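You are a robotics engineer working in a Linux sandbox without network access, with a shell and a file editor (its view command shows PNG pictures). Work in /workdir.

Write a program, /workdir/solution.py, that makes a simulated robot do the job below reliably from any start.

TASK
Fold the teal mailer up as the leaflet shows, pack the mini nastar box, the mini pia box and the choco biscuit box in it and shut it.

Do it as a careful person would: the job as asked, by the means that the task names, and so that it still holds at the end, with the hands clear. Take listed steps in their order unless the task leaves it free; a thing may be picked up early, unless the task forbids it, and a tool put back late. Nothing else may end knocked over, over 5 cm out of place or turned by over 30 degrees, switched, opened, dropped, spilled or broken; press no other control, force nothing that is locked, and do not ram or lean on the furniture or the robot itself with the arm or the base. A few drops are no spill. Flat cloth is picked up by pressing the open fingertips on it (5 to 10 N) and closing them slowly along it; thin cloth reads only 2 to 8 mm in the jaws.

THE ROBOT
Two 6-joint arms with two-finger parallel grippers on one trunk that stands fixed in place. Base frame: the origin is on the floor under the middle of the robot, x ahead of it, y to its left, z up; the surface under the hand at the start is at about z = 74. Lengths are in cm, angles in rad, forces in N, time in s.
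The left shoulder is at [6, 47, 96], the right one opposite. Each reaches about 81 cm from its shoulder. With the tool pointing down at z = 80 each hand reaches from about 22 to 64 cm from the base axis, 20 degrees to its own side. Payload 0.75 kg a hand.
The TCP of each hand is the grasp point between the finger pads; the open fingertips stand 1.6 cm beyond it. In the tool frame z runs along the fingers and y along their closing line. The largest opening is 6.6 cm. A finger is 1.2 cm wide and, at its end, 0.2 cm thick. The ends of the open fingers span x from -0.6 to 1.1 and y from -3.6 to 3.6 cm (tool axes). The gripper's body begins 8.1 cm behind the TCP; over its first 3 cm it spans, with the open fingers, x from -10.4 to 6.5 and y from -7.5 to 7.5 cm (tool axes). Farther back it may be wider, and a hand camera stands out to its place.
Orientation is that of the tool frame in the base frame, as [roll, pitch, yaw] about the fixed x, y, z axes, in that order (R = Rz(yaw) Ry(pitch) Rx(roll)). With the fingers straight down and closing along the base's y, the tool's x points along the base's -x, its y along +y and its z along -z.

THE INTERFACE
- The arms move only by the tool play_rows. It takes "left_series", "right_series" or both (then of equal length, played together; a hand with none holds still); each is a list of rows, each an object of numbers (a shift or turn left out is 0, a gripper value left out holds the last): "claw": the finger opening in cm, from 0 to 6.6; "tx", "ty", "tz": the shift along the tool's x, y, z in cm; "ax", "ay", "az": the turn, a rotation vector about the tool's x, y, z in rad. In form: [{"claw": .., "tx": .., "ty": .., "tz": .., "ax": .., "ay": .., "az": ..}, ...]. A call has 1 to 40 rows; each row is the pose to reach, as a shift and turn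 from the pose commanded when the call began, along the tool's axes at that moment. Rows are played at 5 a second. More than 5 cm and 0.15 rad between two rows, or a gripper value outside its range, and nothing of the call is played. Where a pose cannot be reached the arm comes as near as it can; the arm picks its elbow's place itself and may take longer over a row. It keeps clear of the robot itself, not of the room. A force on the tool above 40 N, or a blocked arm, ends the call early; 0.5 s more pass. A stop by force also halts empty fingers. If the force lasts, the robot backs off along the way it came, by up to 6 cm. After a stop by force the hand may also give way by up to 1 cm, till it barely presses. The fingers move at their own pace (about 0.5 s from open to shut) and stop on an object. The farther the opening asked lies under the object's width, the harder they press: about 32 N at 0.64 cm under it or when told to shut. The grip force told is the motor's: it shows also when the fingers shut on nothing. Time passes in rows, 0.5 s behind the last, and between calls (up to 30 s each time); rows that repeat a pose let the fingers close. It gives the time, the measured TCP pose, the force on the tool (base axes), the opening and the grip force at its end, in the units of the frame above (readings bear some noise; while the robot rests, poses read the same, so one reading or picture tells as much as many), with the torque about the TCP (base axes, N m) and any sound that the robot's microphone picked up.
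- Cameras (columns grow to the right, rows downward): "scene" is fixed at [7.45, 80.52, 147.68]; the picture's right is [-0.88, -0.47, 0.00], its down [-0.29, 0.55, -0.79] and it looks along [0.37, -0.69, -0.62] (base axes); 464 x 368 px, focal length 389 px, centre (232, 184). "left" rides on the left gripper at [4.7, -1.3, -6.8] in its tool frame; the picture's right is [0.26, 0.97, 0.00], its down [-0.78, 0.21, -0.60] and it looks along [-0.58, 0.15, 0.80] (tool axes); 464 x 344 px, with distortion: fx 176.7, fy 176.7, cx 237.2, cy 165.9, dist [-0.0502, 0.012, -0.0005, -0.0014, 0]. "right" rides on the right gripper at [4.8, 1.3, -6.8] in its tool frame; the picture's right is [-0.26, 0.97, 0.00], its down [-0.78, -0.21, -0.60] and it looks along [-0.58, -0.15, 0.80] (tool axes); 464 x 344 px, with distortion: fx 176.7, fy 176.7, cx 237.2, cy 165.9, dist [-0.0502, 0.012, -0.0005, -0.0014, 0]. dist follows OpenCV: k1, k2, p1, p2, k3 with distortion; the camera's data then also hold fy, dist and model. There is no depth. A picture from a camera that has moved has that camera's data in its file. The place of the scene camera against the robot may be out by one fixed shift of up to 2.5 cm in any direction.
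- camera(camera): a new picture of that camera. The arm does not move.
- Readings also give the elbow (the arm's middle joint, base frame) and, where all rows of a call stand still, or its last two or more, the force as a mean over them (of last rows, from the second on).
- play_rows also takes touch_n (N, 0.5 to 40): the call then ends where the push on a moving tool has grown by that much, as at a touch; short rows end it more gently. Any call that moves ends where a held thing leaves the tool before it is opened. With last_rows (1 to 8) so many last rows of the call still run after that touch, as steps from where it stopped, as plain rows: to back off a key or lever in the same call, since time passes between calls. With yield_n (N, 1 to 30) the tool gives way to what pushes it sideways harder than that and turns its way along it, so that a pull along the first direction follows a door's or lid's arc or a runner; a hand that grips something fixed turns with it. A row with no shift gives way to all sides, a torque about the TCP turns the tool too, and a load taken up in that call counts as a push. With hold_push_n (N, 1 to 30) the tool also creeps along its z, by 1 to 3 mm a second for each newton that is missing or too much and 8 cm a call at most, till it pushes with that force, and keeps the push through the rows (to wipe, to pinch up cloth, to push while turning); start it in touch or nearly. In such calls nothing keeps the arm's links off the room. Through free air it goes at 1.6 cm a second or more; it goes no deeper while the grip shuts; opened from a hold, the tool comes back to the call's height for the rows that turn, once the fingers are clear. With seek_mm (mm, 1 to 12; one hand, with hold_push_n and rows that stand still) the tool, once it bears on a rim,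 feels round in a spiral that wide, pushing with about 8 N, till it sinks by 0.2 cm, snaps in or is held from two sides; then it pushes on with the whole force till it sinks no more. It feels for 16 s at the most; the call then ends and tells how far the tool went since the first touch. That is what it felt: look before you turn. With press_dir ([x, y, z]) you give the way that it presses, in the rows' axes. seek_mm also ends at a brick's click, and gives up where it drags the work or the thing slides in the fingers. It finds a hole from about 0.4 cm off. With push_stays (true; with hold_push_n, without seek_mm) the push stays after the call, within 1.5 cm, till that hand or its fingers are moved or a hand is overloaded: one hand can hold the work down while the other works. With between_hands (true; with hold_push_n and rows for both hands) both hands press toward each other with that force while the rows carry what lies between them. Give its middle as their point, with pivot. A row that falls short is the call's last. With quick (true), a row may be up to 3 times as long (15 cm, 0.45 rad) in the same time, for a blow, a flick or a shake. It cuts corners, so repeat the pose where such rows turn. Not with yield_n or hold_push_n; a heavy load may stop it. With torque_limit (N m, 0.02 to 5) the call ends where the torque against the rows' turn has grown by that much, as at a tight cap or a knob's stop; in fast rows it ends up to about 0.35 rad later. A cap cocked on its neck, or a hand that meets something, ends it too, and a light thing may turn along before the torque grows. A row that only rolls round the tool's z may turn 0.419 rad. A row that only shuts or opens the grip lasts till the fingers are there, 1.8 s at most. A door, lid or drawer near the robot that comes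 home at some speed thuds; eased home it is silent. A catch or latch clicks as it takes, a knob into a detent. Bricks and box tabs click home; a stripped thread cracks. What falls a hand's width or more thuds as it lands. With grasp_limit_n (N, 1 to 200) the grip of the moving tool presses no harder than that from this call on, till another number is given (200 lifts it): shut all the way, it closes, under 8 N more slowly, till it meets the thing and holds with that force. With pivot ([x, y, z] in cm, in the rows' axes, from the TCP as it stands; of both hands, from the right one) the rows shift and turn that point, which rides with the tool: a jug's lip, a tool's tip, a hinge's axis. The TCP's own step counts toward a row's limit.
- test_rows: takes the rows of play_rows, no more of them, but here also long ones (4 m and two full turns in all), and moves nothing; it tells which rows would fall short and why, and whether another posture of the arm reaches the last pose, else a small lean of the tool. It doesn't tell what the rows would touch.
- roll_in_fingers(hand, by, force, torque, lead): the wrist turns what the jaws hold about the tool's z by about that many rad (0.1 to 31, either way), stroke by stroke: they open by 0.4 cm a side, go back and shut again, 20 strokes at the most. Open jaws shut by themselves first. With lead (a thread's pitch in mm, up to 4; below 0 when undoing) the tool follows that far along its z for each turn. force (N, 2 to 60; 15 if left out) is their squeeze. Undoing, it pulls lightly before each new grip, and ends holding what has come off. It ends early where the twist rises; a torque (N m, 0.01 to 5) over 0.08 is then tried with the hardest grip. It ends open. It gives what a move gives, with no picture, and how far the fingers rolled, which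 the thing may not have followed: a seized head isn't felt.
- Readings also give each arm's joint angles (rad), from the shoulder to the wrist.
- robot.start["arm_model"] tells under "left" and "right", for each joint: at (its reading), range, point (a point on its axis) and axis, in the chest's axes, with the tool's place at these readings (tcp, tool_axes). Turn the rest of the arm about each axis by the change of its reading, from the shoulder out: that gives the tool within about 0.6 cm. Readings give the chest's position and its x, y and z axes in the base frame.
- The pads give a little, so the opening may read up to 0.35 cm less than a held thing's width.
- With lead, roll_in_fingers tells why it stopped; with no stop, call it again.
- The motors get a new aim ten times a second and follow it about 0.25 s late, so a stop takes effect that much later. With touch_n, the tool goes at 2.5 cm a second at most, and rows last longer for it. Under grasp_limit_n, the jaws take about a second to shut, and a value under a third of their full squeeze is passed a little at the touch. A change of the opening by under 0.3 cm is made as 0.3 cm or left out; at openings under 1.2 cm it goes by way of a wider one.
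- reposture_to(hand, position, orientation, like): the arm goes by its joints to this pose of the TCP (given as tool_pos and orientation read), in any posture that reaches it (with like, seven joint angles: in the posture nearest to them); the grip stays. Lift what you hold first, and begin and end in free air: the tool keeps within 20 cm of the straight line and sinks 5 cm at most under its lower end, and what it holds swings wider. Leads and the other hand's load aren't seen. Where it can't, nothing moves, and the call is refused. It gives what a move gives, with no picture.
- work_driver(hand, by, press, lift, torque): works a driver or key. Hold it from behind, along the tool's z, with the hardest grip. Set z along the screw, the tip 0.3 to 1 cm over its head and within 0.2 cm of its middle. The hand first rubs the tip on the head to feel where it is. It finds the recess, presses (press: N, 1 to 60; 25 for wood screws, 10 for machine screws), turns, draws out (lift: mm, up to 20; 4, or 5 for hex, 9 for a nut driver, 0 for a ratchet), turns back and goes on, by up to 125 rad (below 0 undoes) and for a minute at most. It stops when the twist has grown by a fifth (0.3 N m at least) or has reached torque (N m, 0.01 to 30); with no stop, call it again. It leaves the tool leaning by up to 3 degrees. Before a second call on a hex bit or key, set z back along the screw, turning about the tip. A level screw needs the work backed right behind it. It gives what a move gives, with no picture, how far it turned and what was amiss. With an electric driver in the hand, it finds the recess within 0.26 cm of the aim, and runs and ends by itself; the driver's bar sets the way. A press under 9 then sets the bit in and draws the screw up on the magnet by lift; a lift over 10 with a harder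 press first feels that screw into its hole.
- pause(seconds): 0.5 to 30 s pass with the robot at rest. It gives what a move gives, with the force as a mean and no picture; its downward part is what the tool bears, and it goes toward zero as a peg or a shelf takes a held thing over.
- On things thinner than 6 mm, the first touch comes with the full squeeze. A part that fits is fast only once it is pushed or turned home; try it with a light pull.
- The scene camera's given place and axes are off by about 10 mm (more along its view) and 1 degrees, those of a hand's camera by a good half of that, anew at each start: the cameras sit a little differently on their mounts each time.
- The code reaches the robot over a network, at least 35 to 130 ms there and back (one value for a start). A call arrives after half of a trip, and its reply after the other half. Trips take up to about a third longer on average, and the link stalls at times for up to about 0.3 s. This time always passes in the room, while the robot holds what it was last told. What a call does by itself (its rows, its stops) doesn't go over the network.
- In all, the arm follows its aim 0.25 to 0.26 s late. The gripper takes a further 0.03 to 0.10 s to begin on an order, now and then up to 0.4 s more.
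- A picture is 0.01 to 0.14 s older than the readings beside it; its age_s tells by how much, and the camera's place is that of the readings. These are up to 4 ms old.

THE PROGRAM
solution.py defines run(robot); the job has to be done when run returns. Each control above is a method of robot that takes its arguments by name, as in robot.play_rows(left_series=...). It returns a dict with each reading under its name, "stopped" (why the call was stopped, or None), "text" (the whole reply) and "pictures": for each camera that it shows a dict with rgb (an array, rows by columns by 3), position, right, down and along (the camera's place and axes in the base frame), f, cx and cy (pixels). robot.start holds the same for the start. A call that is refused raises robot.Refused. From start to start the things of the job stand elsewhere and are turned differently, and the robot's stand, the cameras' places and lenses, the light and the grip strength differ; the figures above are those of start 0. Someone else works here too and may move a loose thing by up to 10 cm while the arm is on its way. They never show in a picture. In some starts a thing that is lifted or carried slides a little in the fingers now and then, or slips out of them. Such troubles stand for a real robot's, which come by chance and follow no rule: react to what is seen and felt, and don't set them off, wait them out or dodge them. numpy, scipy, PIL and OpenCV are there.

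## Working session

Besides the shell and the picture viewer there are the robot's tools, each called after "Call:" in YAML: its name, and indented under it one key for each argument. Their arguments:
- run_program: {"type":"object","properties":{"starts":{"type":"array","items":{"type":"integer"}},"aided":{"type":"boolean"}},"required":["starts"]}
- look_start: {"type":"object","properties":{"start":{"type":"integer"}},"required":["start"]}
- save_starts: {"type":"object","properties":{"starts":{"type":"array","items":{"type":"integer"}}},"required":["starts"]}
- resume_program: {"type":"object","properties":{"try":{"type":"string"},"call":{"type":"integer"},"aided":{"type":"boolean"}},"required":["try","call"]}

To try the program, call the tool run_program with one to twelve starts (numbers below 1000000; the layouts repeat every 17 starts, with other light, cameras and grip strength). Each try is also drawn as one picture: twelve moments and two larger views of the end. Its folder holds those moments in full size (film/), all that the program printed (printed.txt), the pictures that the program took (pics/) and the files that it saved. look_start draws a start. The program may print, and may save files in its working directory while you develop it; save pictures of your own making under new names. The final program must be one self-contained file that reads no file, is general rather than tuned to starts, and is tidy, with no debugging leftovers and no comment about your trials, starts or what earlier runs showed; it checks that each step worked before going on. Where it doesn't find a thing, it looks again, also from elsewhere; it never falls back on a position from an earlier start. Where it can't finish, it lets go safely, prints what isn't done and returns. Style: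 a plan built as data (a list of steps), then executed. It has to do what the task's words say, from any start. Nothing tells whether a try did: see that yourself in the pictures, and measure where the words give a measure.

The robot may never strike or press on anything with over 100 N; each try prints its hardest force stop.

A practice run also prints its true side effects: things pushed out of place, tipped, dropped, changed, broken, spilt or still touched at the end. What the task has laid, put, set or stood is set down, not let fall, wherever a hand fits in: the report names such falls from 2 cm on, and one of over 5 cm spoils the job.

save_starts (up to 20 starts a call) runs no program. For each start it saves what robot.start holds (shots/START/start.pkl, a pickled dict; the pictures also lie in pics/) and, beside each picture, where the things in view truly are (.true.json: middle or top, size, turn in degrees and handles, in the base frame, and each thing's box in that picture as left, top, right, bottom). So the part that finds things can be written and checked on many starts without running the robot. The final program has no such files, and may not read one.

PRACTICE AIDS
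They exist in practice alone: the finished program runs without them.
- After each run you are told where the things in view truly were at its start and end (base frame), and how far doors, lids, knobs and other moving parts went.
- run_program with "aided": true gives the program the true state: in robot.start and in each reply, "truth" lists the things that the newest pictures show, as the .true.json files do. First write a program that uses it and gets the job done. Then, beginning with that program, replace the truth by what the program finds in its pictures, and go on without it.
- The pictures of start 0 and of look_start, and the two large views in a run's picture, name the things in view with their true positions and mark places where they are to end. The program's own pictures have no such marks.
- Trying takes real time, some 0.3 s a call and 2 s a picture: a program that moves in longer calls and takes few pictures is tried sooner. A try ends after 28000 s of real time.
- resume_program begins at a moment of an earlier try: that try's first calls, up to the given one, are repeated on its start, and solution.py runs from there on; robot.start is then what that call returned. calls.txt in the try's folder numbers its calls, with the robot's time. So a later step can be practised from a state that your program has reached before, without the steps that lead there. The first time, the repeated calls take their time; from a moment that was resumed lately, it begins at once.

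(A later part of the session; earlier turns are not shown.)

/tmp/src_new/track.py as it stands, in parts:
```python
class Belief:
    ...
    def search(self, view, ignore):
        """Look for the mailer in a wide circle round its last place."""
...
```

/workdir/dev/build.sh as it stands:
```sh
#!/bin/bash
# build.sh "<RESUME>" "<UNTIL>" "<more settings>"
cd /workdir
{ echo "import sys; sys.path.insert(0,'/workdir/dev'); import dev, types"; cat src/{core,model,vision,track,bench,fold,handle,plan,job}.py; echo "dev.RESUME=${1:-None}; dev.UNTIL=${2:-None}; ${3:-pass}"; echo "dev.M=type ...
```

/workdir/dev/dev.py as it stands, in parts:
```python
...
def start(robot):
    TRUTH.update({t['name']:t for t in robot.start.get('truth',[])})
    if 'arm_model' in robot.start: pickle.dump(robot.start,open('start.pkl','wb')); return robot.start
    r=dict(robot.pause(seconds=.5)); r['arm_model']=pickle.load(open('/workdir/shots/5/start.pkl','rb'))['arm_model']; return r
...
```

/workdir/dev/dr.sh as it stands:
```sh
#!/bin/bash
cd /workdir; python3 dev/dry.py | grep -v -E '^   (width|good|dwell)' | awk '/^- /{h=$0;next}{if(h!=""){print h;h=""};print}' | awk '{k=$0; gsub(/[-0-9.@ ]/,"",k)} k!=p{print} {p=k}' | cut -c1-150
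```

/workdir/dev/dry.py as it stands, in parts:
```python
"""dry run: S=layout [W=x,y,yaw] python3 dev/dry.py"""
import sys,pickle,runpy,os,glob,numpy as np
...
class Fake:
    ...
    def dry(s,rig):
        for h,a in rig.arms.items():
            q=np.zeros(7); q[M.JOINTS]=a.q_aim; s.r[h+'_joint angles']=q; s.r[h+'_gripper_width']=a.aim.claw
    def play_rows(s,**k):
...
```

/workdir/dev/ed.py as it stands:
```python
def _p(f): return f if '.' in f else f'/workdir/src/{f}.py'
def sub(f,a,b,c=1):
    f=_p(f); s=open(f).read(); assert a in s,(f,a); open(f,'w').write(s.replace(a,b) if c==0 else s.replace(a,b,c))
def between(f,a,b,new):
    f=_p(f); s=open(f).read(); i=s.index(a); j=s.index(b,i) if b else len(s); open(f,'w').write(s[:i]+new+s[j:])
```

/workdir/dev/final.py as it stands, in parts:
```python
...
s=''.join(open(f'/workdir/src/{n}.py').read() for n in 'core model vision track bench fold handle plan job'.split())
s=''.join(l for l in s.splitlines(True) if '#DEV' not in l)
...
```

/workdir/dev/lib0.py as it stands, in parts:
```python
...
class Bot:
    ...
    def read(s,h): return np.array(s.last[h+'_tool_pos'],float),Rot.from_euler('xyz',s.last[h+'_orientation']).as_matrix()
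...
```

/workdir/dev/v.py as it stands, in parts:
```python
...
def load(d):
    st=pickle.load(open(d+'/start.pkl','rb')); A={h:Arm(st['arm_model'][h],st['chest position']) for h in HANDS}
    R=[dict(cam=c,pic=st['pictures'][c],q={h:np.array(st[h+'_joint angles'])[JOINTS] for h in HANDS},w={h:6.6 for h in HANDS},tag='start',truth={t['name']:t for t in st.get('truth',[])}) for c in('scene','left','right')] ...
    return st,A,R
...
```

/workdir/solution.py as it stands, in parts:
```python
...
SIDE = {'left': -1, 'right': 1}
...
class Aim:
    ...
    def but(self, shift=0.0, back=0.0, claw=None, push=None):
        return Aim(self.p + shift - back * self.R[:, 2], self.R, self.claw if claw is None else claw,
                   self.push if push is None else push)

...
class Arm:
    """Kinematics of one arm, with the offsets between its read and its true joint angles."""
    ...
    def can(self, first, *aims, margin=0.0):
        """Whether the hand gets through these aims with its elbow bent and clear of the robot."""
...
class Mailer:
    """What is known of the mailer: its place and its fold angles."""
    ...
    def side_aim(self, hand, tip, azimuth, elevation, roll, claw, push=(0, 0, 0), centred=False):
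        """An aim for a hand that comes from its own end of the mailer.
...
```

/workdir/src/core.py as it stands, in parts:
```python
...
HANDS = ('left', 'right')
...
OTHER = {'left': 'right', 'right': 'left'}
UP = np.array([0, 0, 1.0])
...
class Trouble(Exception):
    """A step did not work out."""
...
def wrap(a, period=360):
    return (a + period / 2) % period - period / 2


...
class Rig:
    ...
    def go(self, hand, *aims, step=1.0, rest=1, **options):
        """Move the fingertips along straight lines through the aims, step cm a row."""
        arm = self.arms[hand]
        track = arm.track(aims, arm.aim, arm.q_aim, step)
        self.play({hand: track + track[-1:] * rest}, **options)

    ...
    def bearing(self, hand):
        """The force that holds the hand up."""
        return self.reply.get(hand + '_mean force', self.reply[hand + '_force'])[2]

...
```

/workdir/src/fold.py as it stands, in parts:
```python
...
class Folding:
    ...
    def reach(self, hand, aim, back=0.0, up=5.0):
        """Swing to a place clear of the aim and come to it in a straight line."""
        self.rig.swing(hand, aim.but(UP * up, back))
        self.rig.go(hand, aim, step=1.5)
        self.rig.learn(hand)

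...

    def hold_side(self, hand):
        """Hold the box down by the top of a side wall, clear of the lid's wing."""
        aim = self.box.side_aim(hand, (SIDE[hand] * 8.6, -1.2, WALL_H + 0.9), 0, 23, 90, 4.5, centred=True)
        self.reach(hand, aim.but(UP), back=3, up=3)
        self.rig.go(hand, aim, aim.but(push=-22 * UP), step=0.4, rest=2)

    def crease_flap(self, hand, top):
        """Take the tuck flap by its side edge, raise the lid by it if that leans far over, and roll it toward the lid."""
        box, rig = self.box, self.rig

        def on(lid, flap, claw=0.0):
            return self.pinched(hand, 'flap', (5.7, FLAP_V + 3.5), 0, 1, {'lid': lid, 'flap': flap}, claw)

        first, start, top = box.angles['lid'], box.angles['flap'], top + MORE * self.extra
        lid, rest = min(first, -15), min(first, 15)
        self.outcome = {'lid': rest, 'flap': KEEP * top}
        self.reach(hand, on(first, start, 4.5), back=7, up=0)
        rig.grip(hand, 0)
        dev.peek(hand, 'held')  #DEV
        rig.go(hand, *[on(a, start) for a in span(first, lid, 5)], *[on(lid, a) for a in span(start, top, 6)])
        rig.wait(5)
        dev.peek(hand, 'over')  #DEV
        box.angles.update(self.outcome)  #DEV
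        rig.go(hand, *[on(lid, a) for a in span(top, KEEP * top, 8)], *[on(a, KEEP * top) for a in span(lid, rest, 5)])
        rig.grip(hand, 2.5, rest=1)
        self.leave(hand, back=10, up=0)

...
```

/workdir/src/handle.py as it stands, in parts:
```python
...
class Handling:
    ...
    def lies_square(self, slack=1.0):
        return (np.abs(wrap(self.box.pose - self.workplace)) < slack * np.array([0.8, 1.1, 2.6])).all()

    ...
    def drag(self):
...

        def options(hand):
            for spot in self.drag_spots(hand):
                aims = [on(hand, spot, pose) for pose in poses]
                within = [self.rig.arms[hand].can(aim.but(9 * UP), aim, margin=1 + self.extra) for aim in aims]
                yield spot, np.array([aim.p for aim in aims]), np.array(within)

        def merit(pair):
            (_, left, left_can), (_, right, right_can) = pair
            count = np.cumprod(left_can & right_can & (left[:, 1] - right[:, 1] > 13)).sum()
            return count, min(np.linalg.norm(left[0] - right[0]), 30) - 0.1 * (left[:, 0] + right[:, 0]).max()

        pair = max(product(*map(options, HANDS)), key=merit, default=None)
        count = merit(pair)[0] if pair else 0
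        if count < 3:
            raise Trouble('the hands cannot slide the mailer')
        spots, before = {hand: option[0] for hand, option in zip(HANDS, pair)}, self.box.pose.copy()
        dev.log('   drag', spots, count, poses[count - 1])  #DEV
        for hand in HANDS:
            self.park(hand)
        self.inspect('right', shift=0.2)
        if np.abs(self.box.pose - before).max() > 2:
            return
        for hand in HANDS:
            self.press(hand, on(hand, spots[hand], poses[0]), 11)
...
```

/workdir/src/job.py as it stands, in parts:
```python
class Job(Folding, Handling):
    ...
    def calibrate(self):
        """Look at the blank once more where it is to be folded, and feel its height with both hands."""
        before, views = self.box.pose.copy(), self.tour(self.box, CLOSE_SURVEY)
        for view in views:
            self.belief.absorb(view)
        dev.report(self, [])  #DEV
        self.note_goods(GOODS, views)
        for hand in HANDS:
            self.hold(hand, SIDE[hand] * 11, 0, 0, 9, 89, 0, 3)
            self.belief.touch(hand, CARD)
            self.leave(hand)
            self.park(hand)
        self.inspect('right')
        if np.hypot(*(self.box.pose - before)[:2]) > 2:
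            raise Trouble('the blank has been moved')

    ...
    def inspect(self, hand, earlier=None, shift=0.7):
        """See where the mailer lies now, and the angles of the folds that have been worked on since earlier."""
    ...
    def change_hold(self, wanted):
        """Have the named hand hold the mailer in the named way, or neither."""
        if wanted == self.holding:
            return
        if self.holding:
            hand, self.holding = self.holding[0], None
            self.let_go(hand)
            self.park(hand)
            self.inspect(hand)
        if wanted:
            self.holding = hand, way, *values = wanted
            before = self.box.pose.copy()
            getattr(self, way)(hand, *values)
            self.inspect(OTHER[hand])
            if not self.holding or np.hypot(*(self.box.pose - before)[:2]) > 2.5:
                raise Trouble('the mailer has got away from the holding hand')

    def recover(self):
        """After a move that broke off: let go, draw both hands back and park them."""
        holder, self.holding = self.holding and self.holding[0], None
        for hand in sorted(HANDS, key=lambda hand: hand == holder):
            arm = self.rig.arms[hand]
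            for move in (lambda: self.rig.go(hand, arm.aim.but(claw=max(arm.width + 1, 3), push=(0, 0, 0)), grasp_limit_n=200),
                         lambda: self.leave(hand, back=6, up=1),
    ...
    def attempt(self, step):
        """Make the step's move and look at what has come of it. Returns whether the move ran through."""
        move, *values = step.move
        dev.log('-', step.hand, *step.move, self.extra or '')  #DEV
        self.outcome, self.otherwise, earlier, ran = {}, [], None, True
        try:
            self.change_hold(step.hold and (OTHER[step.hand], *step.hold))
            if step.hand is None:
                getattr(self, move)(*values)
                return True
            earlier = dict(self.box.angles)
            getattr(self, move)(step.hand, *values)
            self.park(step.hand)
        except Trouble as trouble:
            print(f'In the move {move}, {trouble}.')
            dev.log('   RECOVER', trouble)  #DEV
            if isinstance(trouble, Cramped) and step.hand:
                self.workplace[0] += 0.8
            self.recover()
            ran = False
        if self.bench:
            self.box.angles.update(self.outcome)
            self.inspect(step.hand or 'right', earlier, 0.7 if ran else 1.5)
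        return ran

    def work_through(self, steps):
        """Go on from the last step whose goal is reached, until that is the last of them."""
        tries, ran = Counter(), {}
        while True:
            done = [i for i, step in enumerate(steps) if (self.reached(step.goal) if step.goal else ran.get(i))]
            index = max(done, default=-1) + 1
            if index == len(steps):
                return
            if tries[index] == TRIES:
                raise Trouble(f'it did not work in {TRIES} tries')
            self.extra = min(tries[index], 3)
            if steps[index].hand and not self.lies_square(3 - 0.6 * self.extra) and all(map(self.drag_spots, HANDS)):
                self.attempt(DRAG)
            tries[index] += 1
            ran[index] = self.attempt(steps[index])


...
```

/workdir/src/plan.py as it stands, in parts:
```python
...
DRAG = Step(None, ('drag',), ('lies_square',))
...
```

Call:
run_program:
  starts: [100,101,102,103,104,105]

```text
start 100: the program ran to its end; ended at 1407 s after 657 calls; force stops 0; side effects: none; picture: runs/075_start100/film.png
truly, at the start (base frame, cm): teal mailer middle [31.6, 2.1, 74.1], turned -100.0 degrees; mini nastar box middle [40.4, 35.1, 74.8], turned -99.0 degrees; teal mailer inside top [32.0, 2.0, 74.3], turned -100.0 degrees; mini pia box middle [44.7, -36.5, 74.8], turned -2.0 degrees; choco biscuit box middle [40.9, -23.2, 74.8], turned 68.0 degrees; teal mailer left outer wall middle [33.9, 14.4, 74.1], turned to -0.0 degrees (shut 90.0, open 0.0); teal mailer left back ear middle [41.8, 11.1, 74.1], turned to 0.0 degrees (shut 90.0, open 0.0); teal mailer left wall top middle [34.6, 18.3, 74.1], turned to 0.0 degrees (shut 90.0, open 0.0); teal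 mailer back wall middle [40.1, 0.6, 74.1], turned to -0.0 degrees (shut 90.0, open 0.0); teal mailer left front ear middle [25.3, 14.0, 74.1], turned to -0.0 degrees (shut 90.0, open 0.0); teal mailer front wall middle [23.3, 3.6, 74.1], turned to -0.0 degrees (shut 90.0, open 0.0); teal mailer left inner wall middle [35.2, 22.1, 74.1], turned to 0.0 degrees (shut 90.0, open 0.0); teal mailer left lid wing middle [50.0, 9.3, 74.1], turned to 0.0 degrees (shut 90.0, open 0.0); teal mailer lid middle [48.3, -0.9, 74.1], turned to -0.0 degrees (shut 90.0, open 0.0); teal mailer right inner wall middle [28.0, -18.0, 74.1], turned to 0.0 degrees (shut 90.0, open 0.0); teal mailer right wall top middle [28.7, -14.2, 74.1], turned to 0.0 degrees (shut 90.0, open 0.0)
truly, at the end (base frame, cm): teal mailer middle [38.9, -0.2, 74.1], turned -85.0 degrees; mini nastar box middle [39.1, -0.2, 75.1], turned -84.0 degrees; mini pia box middle [39.1, 0.0, 76.7], turned 95.0 degrees; choco biscuit box middle [39.1, 0.5, 78.3], turned 95.0 degrees; teal mailer left wall top middle [38.1, 8.3, 81.4], turned to 93.5 degrees (shut 90.0, open 0.0); teal mailer right wall top middle [39.6, -8.7, 81.4], turned to 93.4 degrees (shut 90.0, open 0.0); teal mailer left outer wall middle [38.1, 8.6, 77.8], turned to 89.6 degrees (shut 90.0, open 0.0); teal mailer right outer wall middle [39.7, -9.0, 77.8], turned to 89.6 degrees (shut 90.0, open 0.0); teal mailer left inner wall middle [38.1, 7.9, 77.8], turned to 85.9 degrees (shut 90.0, open 0.0); teal mailer left lid wing middle [38.5, 7.2, 78.6], turned to 96.0 degrees (shut 90.0, open 0.0); teal mailer right inner wall middle [39.6, -8.3, 77.8], turned to 86.0 degrees (shut 90.0, open 0.0); teal mailer right lid wing middle [39.8, -7.7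, 78.6], turned to 93.3 degrees (shut 90.0, open 0.0); teal mailer lid middle [38.9, -0.2, 81.2], turned to 91.4 degrees (shut 90.0, open 0.0); teal mailer front wall middle [33.9, -0.6, 77.8], turned to 89.3 degrees (shut 90.0, open 0.0); teal mailer tuck flap middle [34.2, -0.6, 77.7], turned to 88.2 degrees (shut 90.0, open 0.0); teal mailer back wall middle [43.7, 0.3, 77.8], turned to 91.0 degrees (shut 90.0, open 0.0)
truly, parts that move: teal mailer left outer wall turns from 90 (shut) to 0 (open) degrees: -0 at the start, -0.1 to 90.6 on the way, 89.6 at the end; teal mailer left back ear turns from 90 (shut) to 0 (open) degrees: 0 at the start, -73.6 to 159.1 on the way, 89.4 at the end; teal mailer left wall top turns from 90 (shut) to 0 (open) degrees: 0 at the start, 0 to 94.6 on the way, 93.5 at the end; teal mailer back wall turns from 90 (shut) to 0 (open) degrees: -0 at the start, -0 to 96.4 on the way, 91 at the end; teal mailer left front ear turns from 90 (shut) to 0 (open) degrees: -0 at the start, -35.8 to 161.5 on the way, 89.4 at the end; teal mailer front wall turns from 90 (shut) to 0 (open) degrees: -0 at the start, -0 to 150.5 on the way, 89.3 at the end; teal mailer left inner wall turns from 90 (shut) to 0 (open) degrees: 0 at the start, 0 to 111.1 on the way, 85.9 at the end; teal mailer left lid wing turns from 90 (shut) to 0 (open) degrees: 0 at the start, 0 to 165.5 on the way, 96 at the end
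The mailer is folded, packed and shut.

start 101: the program ran to its end; ended at 1645 s after 808 calls; force stops 0; side effects: none; picture: runs/075_start101/film.png
truly, at the start (base frame, cm): teal mailer middle [35.6, 1.4, 74.1], turned -67.0 degrees; mini nastar box middle [38.8, 32.4, 74.8], turned 78.0 degrees; teal mailer inside top [36.0, 1.5, 74.3], turned -67.0 degrees; mini pia box middle [39.6, -28.8, 74.8], turned 117.0 degrees; choco biscuit box middle [60.6, -21.9, 74.8], turned -82.0 degrees; teal mailer right front ear middle [32.1, -11.7, 74.1], turned to -0.0 degrees (shut 90.0, open 0.0); teal mailer right outer wall middle [40.5, -10.1, 74.1], turned to -0.0 degrees (shut 90.0, open 0.0); teal mailer right wall top middle [42.1, -13.8, 74.1], turned to 0.0 degrees (shut 90.0, open 0.0); teal mailer right inner wall middle [43.6, -17.3, 74.1], turned to 0.0 degrees (shut 90.0, open 0.0); teal mailer front wall middle [27.8, -2.0, 74.1], turned to -0.0 degrees (shut 90.0, open 0.0); teal mailer left outer wall middle [30.7, 12.9, 74.1], turned to -0.0 degrees (shut 90.0, open 0.0); teal mailer left wall top middle [29.1, 16.5, 74.1], turned to 0.0 degrees (shut 90.0, open 0.0); teal mailer left back ear middle [39.1, 14.5, 74.1], turned to 0.0 degrees (shut 90.0, open 0.0); teal mailer right back ear middle [47.5, -5.1, 74.1], turned to 0.0 degrees (shut 90.0, open 0.0); teal mailer left inner wall middle [27.6, 20.1, 74.1], turned to 0.0 degrees (shut 90.0, open 0.0); teal mailer left front ear middle [23.7, 7.9, 74.1], turned to -0.0 degrees (shut 90.0, open 0.0)
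truly, at the end (base frame, cm): teal mailer middle [25.6, 5.5, 74.1], turned -67.0 degrees; mini nastar box middle [25.5, 5.6, 75.1], turned 113.0 degrees; teal mailer inside top [26.0, 5.6, 74.3], turned -67.0 degrees; mini pia box middle [25.6, 5.1, 76.7], turned 112.0 degrees; choco biscuit box middle [25.2, 5.3, 78.3], turned -68.0 degrees; teal mailer right wall top middle [28.9, -2.4, 81.4], turned to 93.7 degrees (shut 90.0, open 0.0); teal mailer right lid wing middle [33.3, 0.8, 86.8], turned to 98.5 degrees (shut 90.0, open 0.0); teal mailer right outer wall middle [29.0, -2.7, 77.8], turned to 89.6 degrees (shut 90.0, open 0.0); teal mailer right front ear middle [26.4, -3.4, 77.7], turned to 89.4 degrees (shut 90.0, open 0.0); teal mailer right inner wall middle [28.8, -2.0, 77.8], turned to 85.7 degrees (shut 90.0, open 0.0); teal mailer left lid wing middle [27.5, 14.4, 86.8], turned to 94.4 degrees (shut 90.0, open 0.0); teal mailer tuck flap middle [33.1, 8.6, 91.9], turned to 72.4 degrees (shut 90.0, open 0.0); teal mailer lid middle [32.5, 8.4, 85.4], turned to -34.1 degrees (shut 90.0, open 0.0); teal mailer front wall middle [21.1, 3.6, 77.8], turned to 89.5 degrees (shut 90.0, open 0.0); teal mailer back wall middle [30.1, 7.4, 77.8], turned to 90.2 degrees (shut 90.0, open 0.0); teal mailer left wall top middle [22.3, 13.3, 81.4], turned to 93.1 degrees (shut 90.0, open 0.0)
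truly, parts that move: teal mailer right front ear turns from 90 (shut) to 0 (open) degrees: -0 at the start, -26.9 to 161.4 on the way, 89.4 at the end; teal mailer right outer wall turns from 90 (shut) to 0 (open) degrees: -0 at the start, -0 to 90.4 on the way, 89.6 at the end; teal mailer right wall top turns from 90 (shut) to 0 (open) degrees: 0 at the start, 0 to 99.4 on the way, 93.7 at the end; teal mailer right inner wall turns from 90 (shut) to 0 (open) degrees: 0 at the start, 0 to 111.6 on the way, 85.7 at the end; teal mailer front wall turns from 90 (shut) to 0 (open) degrees: -0 at the start, -0 to 147.9 on the way, 89.5 at the end; teal mailer left outer wall turns from 90 (shut) to 0 (open) degrees: -0 at the start, -0 to 90.4 on the way, 89.7 at the end; teal mailer left wall top turns from 90 (shut) to 0 (open) degrees: 0 at the start, -0.1 to 99.2 on the way, 93.1 at the end; teal mailer left back ear turns from 90 (shut) to 0 (open) degrees: 0 at the start, -71.4 to 158.2 on the way, 89.7 at the end
In the move tuck, a hand came too near the robot.
In the move crease_flap, the left hand cannot reach [20. 16. 87.].
In the move crease_flap, the left hand cannot reach [20. 16. 87.].
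In the move crease_flap, the left hand cannot reach [20. 16. 87.].
In the move crease_flap, the left hand cannot reach [20. 16. 87.].
In the move crease_flap, the left hand cannot reach [20. 16. 87.].
In the move crease_flap, the left hand cannot reach [20. 16. 87.].
In the move crease_flap, the left hand cannot reach [20. 16. 87.].
Could not shut the lid: it did not work in 8 tries. Not done: shut the lid

start 102: the program ran to its end; ended at 1663 s after 825 calls; force stops 0; side effects: none; picture: runs/075_start102/film.png
truly, at the start (base frame, cm): teal mailer middle [29.2, -5.7, 74.1], turned -84.0 degrees; mini nastar box middle [46.1, 26.9, 74.8], turned -18.0 degrees; teal mailer inside top [29.6, -5.6, 74.3], turned -84.0 degrees; mini pia box middle [57.4, -21.1, 74.8], turned -151.0 degrees; choco biscuit box middle [48.9, -38.7, 74.8], turned 165.0 degrees; teal mailer left back ear middle [36.5, 5.8, 74.1], turned to 0.0 degrees (shut 90.0, open 0.0); teal mailer left outer wall middle [28.0, 6.8, 74.1], turned to -0.0 degrees (shut 90.0, open 0.0); teal mailer right inner wall middle [31.2, -25.9, 74.1], turned to 0.0 degrees (shut 90.0, open 0.0); teal mailer left wall top middle [27.6, 10.7, 74.1], turned to 0.0 degrees (shut 90.0, open 0.0); teal mailer right wall top middle [30.8, -22.1, 74.1], turned to 0.0 degrees (shut 90.0, open 0.0); teal mailer left inner wall middle [27.2, 14.6, 74.1], turned to 0.0 degrees (shut 90.0, open 0.0); teal mailer left lid wing middle [44.9, 6.3, 74.1], turned to 0.0 degrees (shut 90.0, open 0.0); teal mailer right outer wall middle [30.4, -18.1, 74.1], turned to -0.0 degrees (shut 90.0, open 0.0); teal mailer back wall middle [37.7, -4.8, 74.1], turned to -0.0 degrees (shut 90.0, open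 0.0); teal mailer right back ear middle [38.6, -15.4, 74.1], turned to 0.0 degrees (shut 90.0, open 0.0); teal mailer left front ear middle [19.8, 4.1, 74.1], turned to -0.0 degrees (shut 90.0, open 0.0)
truly, at the end (base frame, cm): teal mailer middle [26.7, -6.4, 74.1], turned -77.0 degrees; mini pia box middle [25.2, -6.3, 76.7], turned 98.0 degrees; choco biscuit box middle [24.9, -6.2, 78.3], turned -82.0 degrees; teal mailer right wall top middle [28.7, -14.7, 81.4], turned to 93.8 degrees (shut 90.0, open 0.0); teal mailer right lid wing middle [27.9, -13.8, 82.1], turned to 93.2 degrees (shut 90.0, open 0.0); teal mailer left wall top middle [24.7, 1.9, 81.4], turned to 90.4 degrees (shut 90.0, open 0.0); teal mailer left lid wing middle [24.5, 0.7, 82.1], turned to 97.1 degrees (shut 90.0, open 0.0); teal mailer right outer wall middle [28.7, -15.0, 77.8], turned to 89.7 degrees (shut 90.0, open 0.0); teal mailer left outer wall middle [24.7, 2.2, 77.8], turned to 89.6 degrees (shut 90.0, open 0.0); teal mailer right inner wall middle [28.6, -14.3, 77.8], turned to 85.6 degrees (shut 90.0, open 0.0); teal mailer left inner wall middle [24.8, 1.5, 77.9], turned to 89.1 degrees (shut 90.0, open 0.0); teal mailer tuck flap middle [21.4, -7.6, 85.1], turned to 75.0 degrees (shut 90.0, open 0.0); teal mailer lid middle [27.6, -6.1, 84.3], turned to 52.3 degrees (shut 90.0, open 0.0); teal mailer front wall middle [22.0, -7.5, 77.8], turned to 90.8 degrees (shut 90.0, open 0.0); teal mailer back wall middle [31.4, -5.3, 77.8], turned to 91.0 degrees (shut 90.0, open 0.0)
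truly, parts that move: teal mailer left back ear turns from 90 (shut) to 0 (open) degrees: 0 at the start, -75.2 to 157.7 on the way, 89.7 at the end; teal mailer left outer wall turns from 90 (shut) to 0 (open) degrees: -0 at the start, -0.1 to 90.4 on the way, 89.6 at the end; teal mailer right inner wall turns from 90 (shut) to 0 (open) degrees: 0 at the start, 0 to 110.1 on the way, 85.6 at the end; teal mailer left wall top turns from 90 (shut) to 0 (open) degrees: 0 at the start, 0 to 99 on the way, 90.4 at the end; teal mailer right wall top turns from 90 (shut) to 0 (open) degrees: 0 at the start, -0.1 to 98.4 on the way, 93.8 at the end; teal mailer left inner wall turns from 90 (shut) to 0 (open) degrees: 0 at the start, 0 to 110.8 on the way, 89.1 at the end; teal mailer left lid wing turns from 90 (shut) to 0 (open) degrees: 0 at the start, 0 to 167 on the way, 97.1 at the end; teal mailer right outer wall turns from 90 (shut) to 0 (open) degrees: -0 at the start, -0 to 90.4 on the way, 89.7 at the end
In the move drag, the hands cannot slide the mailer.
In the move tuck, a hand came too near the robot.
In the move tuck, a hand came too near the robot.
In the move crease_flap, a hand came too near the robot.
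While drawing back, a hand came too near the robot.
In the move crease_flap, the left hand cannot reach [23.  5. 87.].
In the move crease_flap, the left hand cannot reach [23.  5. 87.].
In the move crease_flap, the left hand cannot reach [23.  5. 87.].
In the move crease_flap, the left hand cannot reach [23.  5. 87.].
In the move crease_flap, the left hand cannot reach [23.  5. 87.].
In the move crease_flap, the left hand cannot reach [23.  5. 87.].
In the move crease_flap, the left hand cannot reach [23.  5. 87.].
Could not shut the lid: it did not work in 8 tries. Not done: shut the lid

start 103: the program ran to its end; ended at 1713 s after 860 calls; force stops 0; side effects: none; picture: runs/075_start103/film.png
truly, at the start (base frame, cm): teal mailer middle [29.9, -17.9, 74.1], turned -94.0 degrees; mini nastar box middle [39.7, 12.9, 74.8], turned -166.0 degrees; teal mailer inside top [30.3, -18.0, 74.3], turned -94.0 degrees; mini pia box middle [40.9, -44.5, 74.8], turned -91.0 degrees; choco biscuit box middle [63.4, -33.5, 74.8], turned -118.0 degrees; teal mailer left outer wall middle [30.7, -5.5, 74.1], turned to -0.0 degrees (shut 90.0, open 0.0); teal mailer left wall top middle [31.0, -1.5, 74.1], turned to 0.0 degrees (shut 90.0, open 0.0); teal mailer left front ear middle [22.2, -6.7, 74.1], turned to -0.0 degrees (shut 90.0, open 0.0); teal mailer left inner wall middle [31.3, 2.4, 74.1], turned to 0.0 degrees (shut 90.0, open 0.0); teal mailer left back ear middle [39.0, -7.9, 74.1], turned to 0.0 degrees (shut 90.0, open 0.0); teal mailer front wall middle [21.4, -17.3, 74.1], turned to -0.0 degrees (shut 90.0, open 0.0); teal mailer back wall middle [38.4, -18.5, 74.1], turned to -0.0 degrees (shut 90.0, open 0.0); teal mailer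 left lid wing middle [47.4, -8.8, 74.1], turned to 0.0 degrees (shut 90.0, open 0.0); teal mailer lid middle [46.8, -19.1, 74.1], turned to -0.0 degrees (shut 90.0, open 0.0); teal mailer right front ear middle [20.7, -28.0, 74.1], turned to -0.0 degrees (shut 90.0, open 0.0); teal mailer right outer wall middle [29.0, -30.4, 74.1], turned to -0.0 degrees (shut 90.0, open 0.0)
truly, at the end (base frame, cm): teal mailer middle [26.8, -1.7, 74.1], turned -92.0 degrees; mini nastar box middle [27.0, -1.6, 75.1], turned -91.0 degrees; teal mailer inside top [27.2, -1.7, 74.3], turned -92.0 degrees; mini pia box middle [27.0, -1.7, 76.7], turned -92.0 degrees; choco biscuit box middle [26.9, -2.0, 78.3], turned -92.0 degrees; teal mailer right wall top middle [26.5, -10.2, 81.4], turned to 91.4 degrees (shut 90.0, open 0.0); teal mailer left wall top middle [27.0, 6.8, 81.5], turned to 90.2 degrees (shut 90.0, open 0.0); teal mailer right lid wing middle [31.6, -9.3, 86.8], turned to 94.0 degrees (shut 90.0, open 0.0); teal mailer left lid wing middle [32.0, 5.5, 86.8], turned to 98.0 degrees (shut 90.0, open 0.0); teal mailer right outer wall middle [26.5, -10.5, 77.8], turned to 89.6 degrees (shut 90.0, open 0.0); teal mailer left outer wall middle [27.0, 7.2, 77.8], turned to 89.6 degrees (shut 90.0, open 0.0); teal mailer right inner wall middle [26.6, -9.8, 77.9], turned to 88.0 degrees (shut 90.0, open 0.0); teal mailer left inner wall middle [27.0, 6.4, 77.9], turned to 89.2 degrees (shut 90.0, open 0.0); teal mailer tuck flap middle [34.2, -1.9, 91.7], turned to 80.4 degrees (shut 90.0, open 0.0); teal mailer lid middle [34.1, -1.9, 85.5], turned to -32.7 degrees (shut 90.0, open 0.0); teal mailer front wall middle [21.9, -1.5, 77.8], turned to 89.6 degrees (shut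 90.0, open 0.0)
truly, parts that move: teal mailer left outer wall turns from 90 (shut) to 0 (open) degrees: -0 at the start, -0.1 to 90.4 on the way, 89.6 at the end; teal mailer left wall top turns from 90 (shut) to 0 (open) degrees: 0 at the start, -0.6 to 94.9 on the way, 90.2 at the end; teal mailer left front ear turns from 90 (shut) to 0 (open) degrees: -0 at the start, -33.5 to 158.4 on the way, 89.9 at the end; teal mailer left inner wall turns from 90 (shut) to 0 (open) degrees: 0 at the start, 0 to 110.5 on the way, 89.2 at the end; teal mailer left back ear turns from 90 (shut) to 0 (open) degrees: 0 at the start, -73.1 to 161.6 on the way, 89.7 at the end; teal mailer front wall turns from 90 (shut) to 0 (open) degrees: -0 at the start, -0 to 150 on the way, 89.6 at the end; teal mailer back wall turns from 90 (shut) to 0 (open) degrees: -0 at the start, -0 to 96.9 on the way, 90.6 at the end; teal mailer left lid wing turns from 90 (shut) to 0 (open) degrees: 0 at the start, 0 to 167.5 on the way, 98 at the end
In the move drag, the hands cannot slide the mailer.
In the move tip_lid, a hand came too near the robot.
In the move drag, the hands cannot slide the mailer.
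In the move tip_lid, a hand came too near the robot.
In the move drag, the hands cannot slide the mailer.
In the move tip_lid, a hand came too near the robot.
In the move drag, the hands cannot slide the mailer.
In the move tip_lid, a hand came too near the robot.
In the move drag, the hands cannot slide the mailer.
In the move tip_lid, a hand came too near the robot.
In the move drag, the hands cannot slide the mailer.
In the move tip_lid, a hand came too near the robot.
In the move drag, the hands cannot slide the mailer.
In the move tip_lid, a hand came too near the robot.
Could not shut the lid: it did not work in 8 tries. Not done: shut the lid

start 104: the program ran to its end; ended at 1797 s after 865 calls; force stops 0; side effects: none; picture: runs/075_start104/film.png
truly, at the start (base frame, cm): teal mailer middle [26.5, 6.2, 74.1], turned -79.0 degrees; mini nastar box middle [35.0, 37.6, 74.8], turned 95.0 degrees; teal mailer inside top [26.9, 6.3, 74.3], turned -79.0 degrees; mini pia box middle [22.6, -26.2, 74.8], turned 85.0 degrees; choco biscuit box middle [38.1, -22.9, 74.8], turned -75.0 degrees; teal mailer right wall top middle [29.6, -10.0, 74.1], turned to 0.0 degrees (shut 90.0, open 0.0); teal mailer right inner wall middle [30.3, -13.8, 74.1], turned to 0.0 degrees (shut 90.0, open 0.0); teal mailer right outer wall middle [28.8, -6.1, 74.1], turned to -0.0 degrees (shut 90.0, open 0.0); teal mailer right back ear middle [36.7, -2.7, 74.1], turned to 0.0 degrees (shut 90.0, open 0.0); teal mailer right front ear middle [20.2, -5.8, 74.1], turned to -0.0 degrees (shut 90.0, open 0.0); teal mailer right lid wing middle [44.9, -0.8, 74.1], turned to 0.0 degrees (shut 90.0, open 0.0); teal mailer left back ear middle [32.7,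 18.3, 74.1], turned to 0.0 degrees (shut 90.0, open 0.0); teal mailer back wall middle [34.9, 7.8, 74.1], turned to -0.0 degrees (shut 90.0, open 0.0); teal mailer left lid wing middle [41.0, 19.6, 74.1], turned to 0.0 degrees (shut 90.0, open 0.0); teal mailer left outer wall middle [24.1, 18.5, 74.1], turned to -0.0 degrees (shut 90.0, open 0.0); teal mailer lid middle [43.1, 9.4, 74.1], turned to -0.0 degrees (shut 90.0, open 0.0)
truly, at the end (base frame, cm): teal mailer middle [24.3, -2.3, 74.1], turned -95.0 degrees; mini nastar box middle [24.4, -2.3, 75.1], turned 85.0 degrees; mini pia box middle [24.3, -2.8, 76.7], turned 85.0 degrees; choco biscuit box middle [24.4, -2.5, 78.3], turned -96.0 degrees; teal mailer right wall top middle [23.5, -10.8, 81.4], turned to 93.8 degrees (shut 90.0, open 0.0); teal mailer right lid wing middle [28.5, -10.1, 86.8], turned to 96.1 degrees (shut 90.0, open 0.0); teal mailer left wall top middle [25.1, 6.2, 81.4], turned to 93.5 degrees (shut 90.0, open 0.0); teal mailer left lid wing middle [30.0, 4.7, 86.8], turned to 94.8 degrees (shut 90.0, open 0.0); teal mailer right outer wall middle [23.5, -11.1, 77.8], turned to 89.6 degrees (shut 90.0, open 0.0); teal mailer right inner wall middle [23.5, -10.4, 77.8], turned to 85.6 degrees (shut 90.0, open 0.0); teal mailer left outer wall middle [25.1, 6.5, 77.8], turned to 89.6 degrees (shut 90.0, open 0.0); teal mailer left inner wall middle [25.1, 5.8, 77.8], turned to 85.9 degrees (shut 90.0, open 0.0); teal mailer tuck flap middle [31.6, -3.0, 91.7], turned to 80.7 degrees (shut 90.0, open 0.0); teal mailer lid middle [31.6, -3.0, 85.5], turned to -32.8 degrees (shut 90.0, open 0.0); teal mailer front wall middle [19.4, -1.8, 77.8], turned to 89.6 degrees (shut 90.0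, open 0.0); teal mailer back wall middle [29.1, -2.7, 77.8], turned to 90.9 degrees (shut 90.0, open 0.0)
truly, parts that move: teal mailer right wall top turns from 90 (shut) to 0 (open) degrees: 0 at the start, -0.1 to 99.3 on the way, 93.8 at the end; teal mailer right inner wall turns from 90 (shut) to 0 (open) degrees: 0 at the start, 0 to 110.2 on the way, 85.6 at the end; teal mailer right outer wall turns from 90 (shut) to 0 (open) degrees: -0 at the start, -0 to 90.4 on the way, 89.6 at the end; teal mailer right back ear turns from 90 (shut) to 0 (open) degrees: 0 at the start, -74.9 to 160.3 on the way, 89.4 at the end; teal mailer right front ear turns from 90 (shut) to 0 (open) degrees: -0 at the start, -35.6 to 161 on the way, 89.4 at the end; teal mailer right lid wing turns from 90 (shut) to 0 (open) degrees: 0 at the start, -24.1 to 164.7 on the way, 96.1 at the end; teal mailer left back ear turns from 90 (shut) to 0 (open) degrees: 0 at the start, -74.9 to 160.9 on the way, 89.4 at the end; teal mailer back wall turns from 90 (shut) to 0 (open) degrees: -0 at the start, -0 to 97.9 on the way, 90.9 at the end
In the move drag, the hands cannot slide the mailer.
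In the move tip_lid, a hand came too near the robot.
In the move drag, the hands cannot slide the mailer.
In the move tip_lid, a hand came too near the robot.
In the move drag, the hands cannot slide the mailer.
In the move tip_lid, a hand came too near the robot.
In the move drag, the hands cannot slide the mailer.
In the move tip_lid, a hand came too near the robot.
In the move drag, the hands cannot slide the mailer.
In the move tip_lid, a hand came too near the robot.
In the move drag, the hands cannot slide the mailer.
In the move tip_lid, a hand came too near the robot.
In the move drag, the hands cannot slide the mailer.
In the move tip_lid, a hand came too near the robot.
Could not shut the lid: it did not work in 8 tries. Not done: shut the lid

start 105: the program ran to its end; ended at 1524 s after 710 calls; force stops 0; side effects: none; picture: runs/075_start105/film.png
truly, at the start (base frame, cm): teal mailer middle [32.1, -5.2, 74.1], turned -88.0 degrees; mini nastar box middle [43.9, 25.4, 74.8], turned 151.0 degrees; teal mailer inside top [32.4, -5.2, 74.3], turned -88.0 degrees; mini pia box middle [30.7, -37.6, 74.8], turned -93.0 degrees; choco biscuit box middle [44.2, -24.3, 74.8], turned -71.0 degrees; teal mailer left outer wall middle [31.5, 7.3, 74.1], turned to -0.0 degrees (shut 90.0, open 0.0); teal mailer left back ear middle [40.0, 5.8, 74.1], turned to 0.0 degrees (shut 90.0, open 0.0); teal mailer back wall middle [40.6, -4.8, 74.1], turned to -0.0 degrees (shut 90.0, open 0.0); teal mailer left wall top middle [31.3, 11.3, 74.1], turned to 0.0 degrees (shut 90.0, open 0.0); teal mailer right wall top middle [32.8, -21.7, 74.1], turned to 0.0 degrees (shut 90.0, open 0.0); teal mailer right inner wall middle [32.9,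 -25.6, 74.1], turned to 0.0 degrees (shut 90.0, open 0.0); teal mailer right outer wall middle [32.6, -17.7, 74.1], turned to -0.0 degrees (shut 90.0, open 0.0); teal mailer left front ear middle [23.2, 5.1, 74.1], turned to -0.0 degrees (shut 90.0, open 0.0); teal mailer left inner wall middle [31.2, 15.1, 74.1], turned to 0.0 degrees (shut 90.0, open 0.0); teal mailer right back ear middle [40.9, -15.5, 74.1], turned to 0.0 degrees (shut 90.0, open 0.0); teal mailer left lid wing middle [48.4, 5.9, 74.1], turned to 0.0 degrees (shut 90.0, open 0.0)
truly, at the end (base frame, cm): teal mailer middle [38.0, -1.8, 74.2], turned -83.0 degrees; mini pia box middle [38.2, -1.5, 76.7], turned -84.0 degrees; choco biscuit box middle [38.5, -1.8, 78.3], turned -84.0 degrees; teal mailer right wall top middle [39.0, -10.2, 81.4], turned to 93.2 degrees (shut 90.0, open 0.0); teal mailer left wall top middle [37.0, 6.7, 81.4], turned to 94.8 degrees (shut 90.0, open 0.0); teal mailer right outer wall middle [39.0, -10.6, 77.8], turned to 89.6 degrees (shut 90.0, open 0.0); teal mailer left outer wall middle [37.0, 7.0, 77.8], turned to 89.6 degrees (shut 90.0, open 0.0); teal mailer right inner wall middle [38.9, -9.9, 77.9], turned to 86.3 degrees (shut 90.0, open 0.0); teal mailer right lid wing middle [39.1, -9.2, 78.6], turned to 93.7 degrees (shut 90.0, open 0.0); teal mailer left inner wall middle [37.0, 6.3, 77.8], turned to 84.6 degrees (shut 90.0, open 0.0); teal mailer left lid wing middle [37.4, 5.6, 78.6], turned to 96.8 degrees (shut 90.0, open 0.0); teal mailer lid middle [38.0, -1.8, 81.3], turned to 91.2 degrees (shut 90.0, open 0.0); teal mailer tuck flap middle [33.4, -2.3, 77.8], turned to 88.4 degrees (shut 90.0, open 0.0); teal mailer front wall middle [33.1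, -2.3, 77.8], turned to 89.3 degrees (shut 90.0, open 0.0); teal mailer back wall middle [42.8, -1.2, 77.8], turned to 91.0 degrees (shut 90.0, open 0.0); leaflet middle [71.0, 40.2, 87.3], turned -91.0 degrees
truly, parts that move: teal mailer left outer wall turns from 90 (shut) to 0 (open) degrees: -0 at the start, -0 to 90.5 on the way, 89.6 at the end; teal mailer left back ear turns from 90 (shut) to 0 (open) degrees: 0 at the start, -71.9 to 163.4 on the way, 89.4 at the end; teal mailer back wall turns from 90 (shut) to 0 (open) degrees: -0 at the start, -0 to 104.4 on the way, 91 at the end; teal mailer left wall top turns from 90 (shut) to 0 (open) degrees: 0 at the start, 0 to 99.1 on the way, 94.8 at the end; teal mailer right wall top turns from 90 (shut) to 0 (open) degrees: 0 at the start, -0.1 to 99 on the way, 93.2 at the end; teal mailer right inner wall turns from 90 (shut) to 0 (open) degrees: 0 at the start, 0 to 110.5 on the way, 86.3 at the end; teal mailer right outer wall turns from 90 (shut) to 0 (open) degrees: -0 at the start, -5.4 to 90.4 on the way, 89.6 at the end; teal mailer left front ear turns from 90 (shut) to 0 (open) degrees: -0 at the start, -27.8 to 161.8 on the way, 89.4 at the end
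The mailer is folded, packed and shut.
```

```bash
cd /workdir && ls runs/075_start103/pics | grep png | wc -l; ls runs/075_start103/pics | grep png | tail -34 | tr '\n' ' '; grep -n camera runs/075_start103/calls.txt | tail -32 | tr '\n' ';'
```

```text
115
589_right.png 592_right.png 645_right.png 647_right.png 649_right.png 652_right.png 694_right.png 696_right.png 701_right.png 712_right.png 721_right.png 726_left.png 731_left.png 741_left.png 746_right.png 750_right.png 758_right.png 759_scene.png 760_left.png 764_left.png 773_right.png 785_right.png 794_right.png 806_right.png 816_right.png 828_right.png 837_right.png 849_right.png 858_right.png 871_right.png 880_right.png 892_right.png 901_right.png 913_right.png 589:589 1223.0 s camera;591:591 1228.9 s camera;593:593 1237.6 s camera;596:596 1240.5 s camera;637:637 1295.8 s camera;639:639 1301.6 s camera;644:644 1314.1 s camera;654:654 1342.9 s camera;663:663 1370.3 s camera;668:668 1384.5 s camera;673:673 1396.7 s camera;682:682 1423.0 s camera;687:687 1435.9 s camera;691:691 1445.4 s camera;699:699 1465.7 s camera;700:700 1466.0 s camera;701:701 1466.4 s camera;705:705 1475.9 s camera;714:714 1486.1 s camera;726:726 1508.8 s camera;735:735 1518.5 s camera;747:747 1541.5 s camera;756:756 1551.2 s camera;768:768 1574.0 s camera;777:777 1583.6 s camera;789:789 1605.8 s camera;798:798 1615.7 s camera;810:810 1638.7 s camera;819:819 1648.6 s camera;831:831 1671.5 s camera;840:840 1681.5 s camera;852:852 1703.2 s camera;
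```

```bash
cd /workdir && python3 - <<'E'
import cv2,numpy as np
d='runs/075_start103/pics/'
I=[cv2.imread(d+n+'.png')[:344] for n in ('750_right','758_right','759_scene','760_left')]
cv2.imwrite('m.png',np.vstack([np.hstack(I[:2]),np.hstack(I[2:])]))
E
sed -n 686,702p runs/075_start103/calls.txt
```

```text
686 1435.8 s play_rows
687 1435.9 s camera
688 1440.6 s play_rows
689 1442.2 s play_rows
690 1445.3 s play_rows
691 1445.4 s camera
692 1447.9 s play_rows
693 1449.7 s play_rows
694 1454.5 s play_rows
695 1460.0 s pause
696 1462.0 s play_rows
697 1463.6 s play_rows
698 1465.6 s play_rows
699 1465.7 s camera
700 1466.0 s camera
701 1466.4 s camera
702 1469.3 s play_rows
```

View /workdir/m.png

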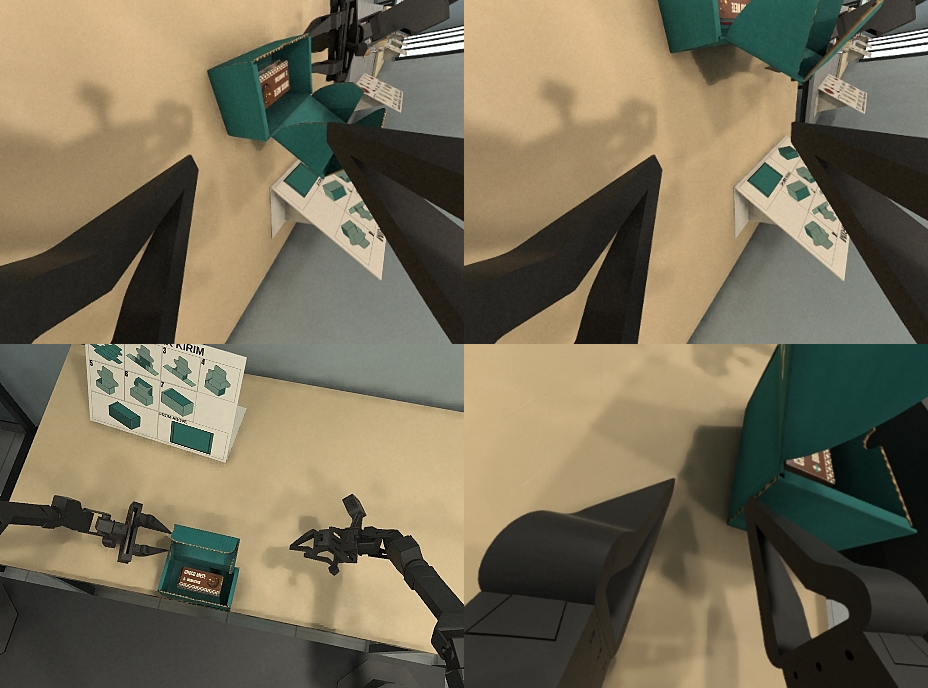

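```bash
cd /workdir && python3 - <<'E'
# force read after each kind of hold, in past runs: the line before the first 'see' that follows a hold
import re,glob,collections
S=collections.defaultdict(list)
for d in glob.glob('runs/070_*')+glob.glob('runs/059_*')+glob.glob('runs/061_*'):
    L=open(d+'/log.txt').read().split('\n'); step=''
    for i,l in enumerate(L):
        if l.startswith('- '): step=' '.join(l.split()[1:4])
        if l.startswith('  see') and not step.startswith('None'):
            m=re.match(r'\d+ (\w) \[(\S+) (\S+) (\S+)\] e \S+ \S+ (\S+) F \S+ \S+ (\S+) w (\S+)',L[i-1])
            if m and float(m[4])<10: S[(m[1],round(float(m[2])),round(float(m[4])))].append((int(m[6]),float(m[7])))
for k,v in sorted(S.items()): print(k,len(v),sorted(a for a,_ in v)[:6],max(v)[0],'w',min(b for _,b in v),max(b for _,b in v))
E
dev/build.sh; python3 - <<'E'
import sys,runpy,pickle,numpy as np
sys.path[:0]=['/workdir/dev']; g=runpy.run_path('/workdir/solution.py'); import dev; M=dev.M
st=pickle.load(open('/workdir/shots/5/start.pkl','rb')); A={h:M.Arm(st['arm_model'][h],st['chest position']) for h in M.HANDS}
for el in (60,):
  for x in (23,25,27):
    for y in (-12,-6,0,6,12):
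        out=''
        for h in M.HANDS:
            f=M.Mailer(x-1.2,y-8.3*M.SIDE[h],-90); a=f.side_aim(h,(0,0,7.8),0,el,90,0,centred=True)
            out+=' '+h[0]+''.join('01'[bool(A[h].can(a.but(9*M.UP),a,margin=m))] for m in (-9,0,1,2))
        print(el,x,y,out,end=' |')
    print()
E
```

```text
('l', -14, 1) 21 [26, 26, 27, 28, 28, 28] 33 w 6.54 6.61
('l', -8, 6) 19 [16, 16, 17, 17, 18, 18] 20 w 0.84 0.88
('l', -8, 8) 24 [21, 21, 22, 22, 22, 22] 24 w 4.45 4.51
('l', -4, 0) 21 [23, 23, 24, 24, 24, 24] 28 w 0.0 0.0
('l', -4, 1) 6 [23, 25, 26, 26, 27, 27] 27 w 6.55 6.61
('l', -4, 5) 42 [13, 14, 15, 15, 15, 16] 23 w 0.16 0.23
('l', -3, 1) 15 [23, 24, 24, 25, 26, 26] 28 w 6.53 6.6
('l', -1, 1) 1 [25] 25 w 6.6 6.6
('l', 0, 1) 20 [24, 25, 25, 25, 25, 26] 30 w 6.55 6.61
('r', 4, 5) 21 [13, 13, 14, 14, 15, 15] 23 w 0.16 0.22
('r', 8, 6) 19 [14, 15, 15, 16, 16, 17] 21 w 0.84 0.88
60 23 -12  l1110 r1110 |60 23 -6  l1110 r1110 |60 23 0  l1110 r1110 |60 23 6  l1110 r1110 |60 23 12  l1110 r1110 |
60 25 -12  l1110 r1110 |60 25 -6  l1110 r1110 |60 25 0  l1110 r1110 |60 25 6  l1110 r1110 |60 25 12  l1110 r1110 |
60 27 -12  l1111 r1111 |60 27 -6  l1111 r1111 |60 27 0  l1111 r1111 |60 27 6  l1111 r1111 |60 27 12  l1111 r1111 |
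```

```bash
cd /workdir && python3 - <<'E'
exec(open('dev/ed.py').read())
between('fold','    def hold_side(self','    def crease_flap','''    def hold_side(self, hand):
        """Hold the box down by the top of a side wall.

        The lower finger first nudges the box along, so that the upper one bears on the wall and yet clears the lid's wing."""
        rig, out = self.rig, self.box.R @ [SIDE[hand], 0, 0]
        aim = self.box.side_aim(hand, (SIDE[hand] * 8.2, -1.2, 5.4), 0, 18, 0, 2.3)
        self.reach(hand, aim.but(3 * out + UP), up=7)
        rig.go(hand, aim.but(UP), aim, aim.but(push=-22 * UP), step=0.4, rest=2)
        self.box.pose[:2] -= 0.8 * out[:2]

''')
sub('handle','''        def options(hand):
''','''        def options(hand, margin):
''')
sub('handle','''aim, margin=1 + self.extra) for aim in aims]''','''aim, margin=margin) for aim in aims]''')
sub('handle','''        pair = max(product(*map(options, HANDS)), key=merit, default=None)
        count = merit(pair)[0] if pair else 0
        if count < 3:
            raise Trouble('the hands cannot slide the mailer')
''','''        for margin in range(1 + self.extra, -1, -1):
            pair = max(product(*(options(hand, margin) for hand in HANDS)), key=merit, default=None)
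            count = merit(pair)[0] if pair else 0
            if count >= 3:
                break
        else:
            raise Trouble('the hands cannot slide the mailer')
''')
sub('job','''            getattr(self, way)(hand, *values)
            self.inspect(OTHER[hand])
            if not self.holding or np.hypot(*(self.box.pose - before)[:2]) > 2.5:
                raise Trouble('the mailer has got away from the holding hand')
''','''            getattr(self, way)(hand, *values)
            if self.rig.bearing(hand) < 8:
                raise Trouble('the holding hand has missed the mailer')
            self.inspect(OTHER[hand])
            if not self.holding or self.has_left(before):
                raise Trouble('the mailer has got away from the holding hand')

    def has_left(self, pose):
        """Whether the mailer lies well away from this earlier pose."""
        return np.hypot(*(self.box.pose - pose)[:2]) > 2.5 or abs(wrap(self.box.pose[2] - pose[2])) > 12
''')
sub('job','''            self.box.angles.update(self.outcome)
            self.inspect(step.hand or 'right', earlier, 0.7 if ran else 1.5)
''','''            before = self.box.pose.copy()
            self.box.angles.update(self.outcome)
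            self.inspect(step.hand or 'right', earlier, 0.7 if ran else 1.5)
            if self.has_left(before):
                dev.log('   RECOVER second look')  #DEV
                self.recover()
                self.box.angles.update(self.outcome)
                self.inspect(step.hand or 'right', earlier, 1.5)
''')
sub('job','''        if np.hypot(*(self.box.pose - before)[:2]) > 2:
            raise Trouble('the blank has been moved')''','''        if self.has_left(before):
            raise Trouble('the blank has been moved')''')
sub('job','''            if steps[index].hand and not self.lies_square(3 - 0.6 * self.extra) and all(map(self.drag_spots, HANDS)):
                self.attempt(DRAG)
''','''            for slack in (3 - 0.6 * self.extra, 3, 4):
                if steps[index].hand and not self.lies_square(slack) and all(map(self.drag_spots, HANDS)):
                    self.attempt(DRAG)
''')
sub('dev/dry.py',"s.r[h+'_gripper_width']=a.aim.claw","s.r[h+'_gripper_width']=a.aim.claw; s.r[h+'_force']=-a.aim.push")
E
dev/build.sh; dev/dr.sh | tail -12; python3 - <<'E'
# how often did the box move > 2.5 cm or 12 deg in one step in the past?
import re,glob,numpy as np
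for d in sorted(glob.glob('/workdir/runs/070_*')+glob.glob('/workdir/runs/05[89]_*')+glob.glob('/workdir/runs/061_*')):
    p=None; step=''
    for l in open(d+'/log.txt'):
        if l.startswith('- '): step=' '.join(l.split()[1:5])
        if l.startswith('  see'):
            q=np.array(re.search(r'\[([^]]*)\]',l)[1].split(),float)
            if p is not None and 'drag' not in step and 'tip_lid' not in step and (np.hypot(*(q-p)[:2])>2 or abs(q[2]-p[2])>8): print(d[-11:],step,(q-p).round(1))
            p=q
E
```

```text
   places None None [ 58. -28.  90.]
   carry right [ 58. -28.  90.] 0 (array([ 37.3,  -1. , -90. ]), 4.55) 180
   places None None [ 58. -28.  90.]
- right crease_flap 140 
   CLOSE r [ 5.7 12.7 17.8] 6 other-left outer:0.5@0 other-left top:0.5@0 other-left inner:0.5@0
- right crease_tab wing 158 
   CLOSE r [ 4.4  6.3 11.8] 17 other-left outer:0.5@0 other-left top:0.5@0 other-left inner:0.5@0
- left crease_tab wing 158 
   CLOSE l [-4.4  6.2 11.8] 17 other-right inner:0.5@0
- right tuck 
   lean 0.3
 dry time 1337.7000000000055
061_start55 right tuck [ 8.8 -2.8  1.2]
061_start57 right tuck [ 9.  -2.4  1. ]
```

```bash
cd /workdir && dev/build.sh None None "dev.PEEK={'over'}"
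```

```text
(no output)
```

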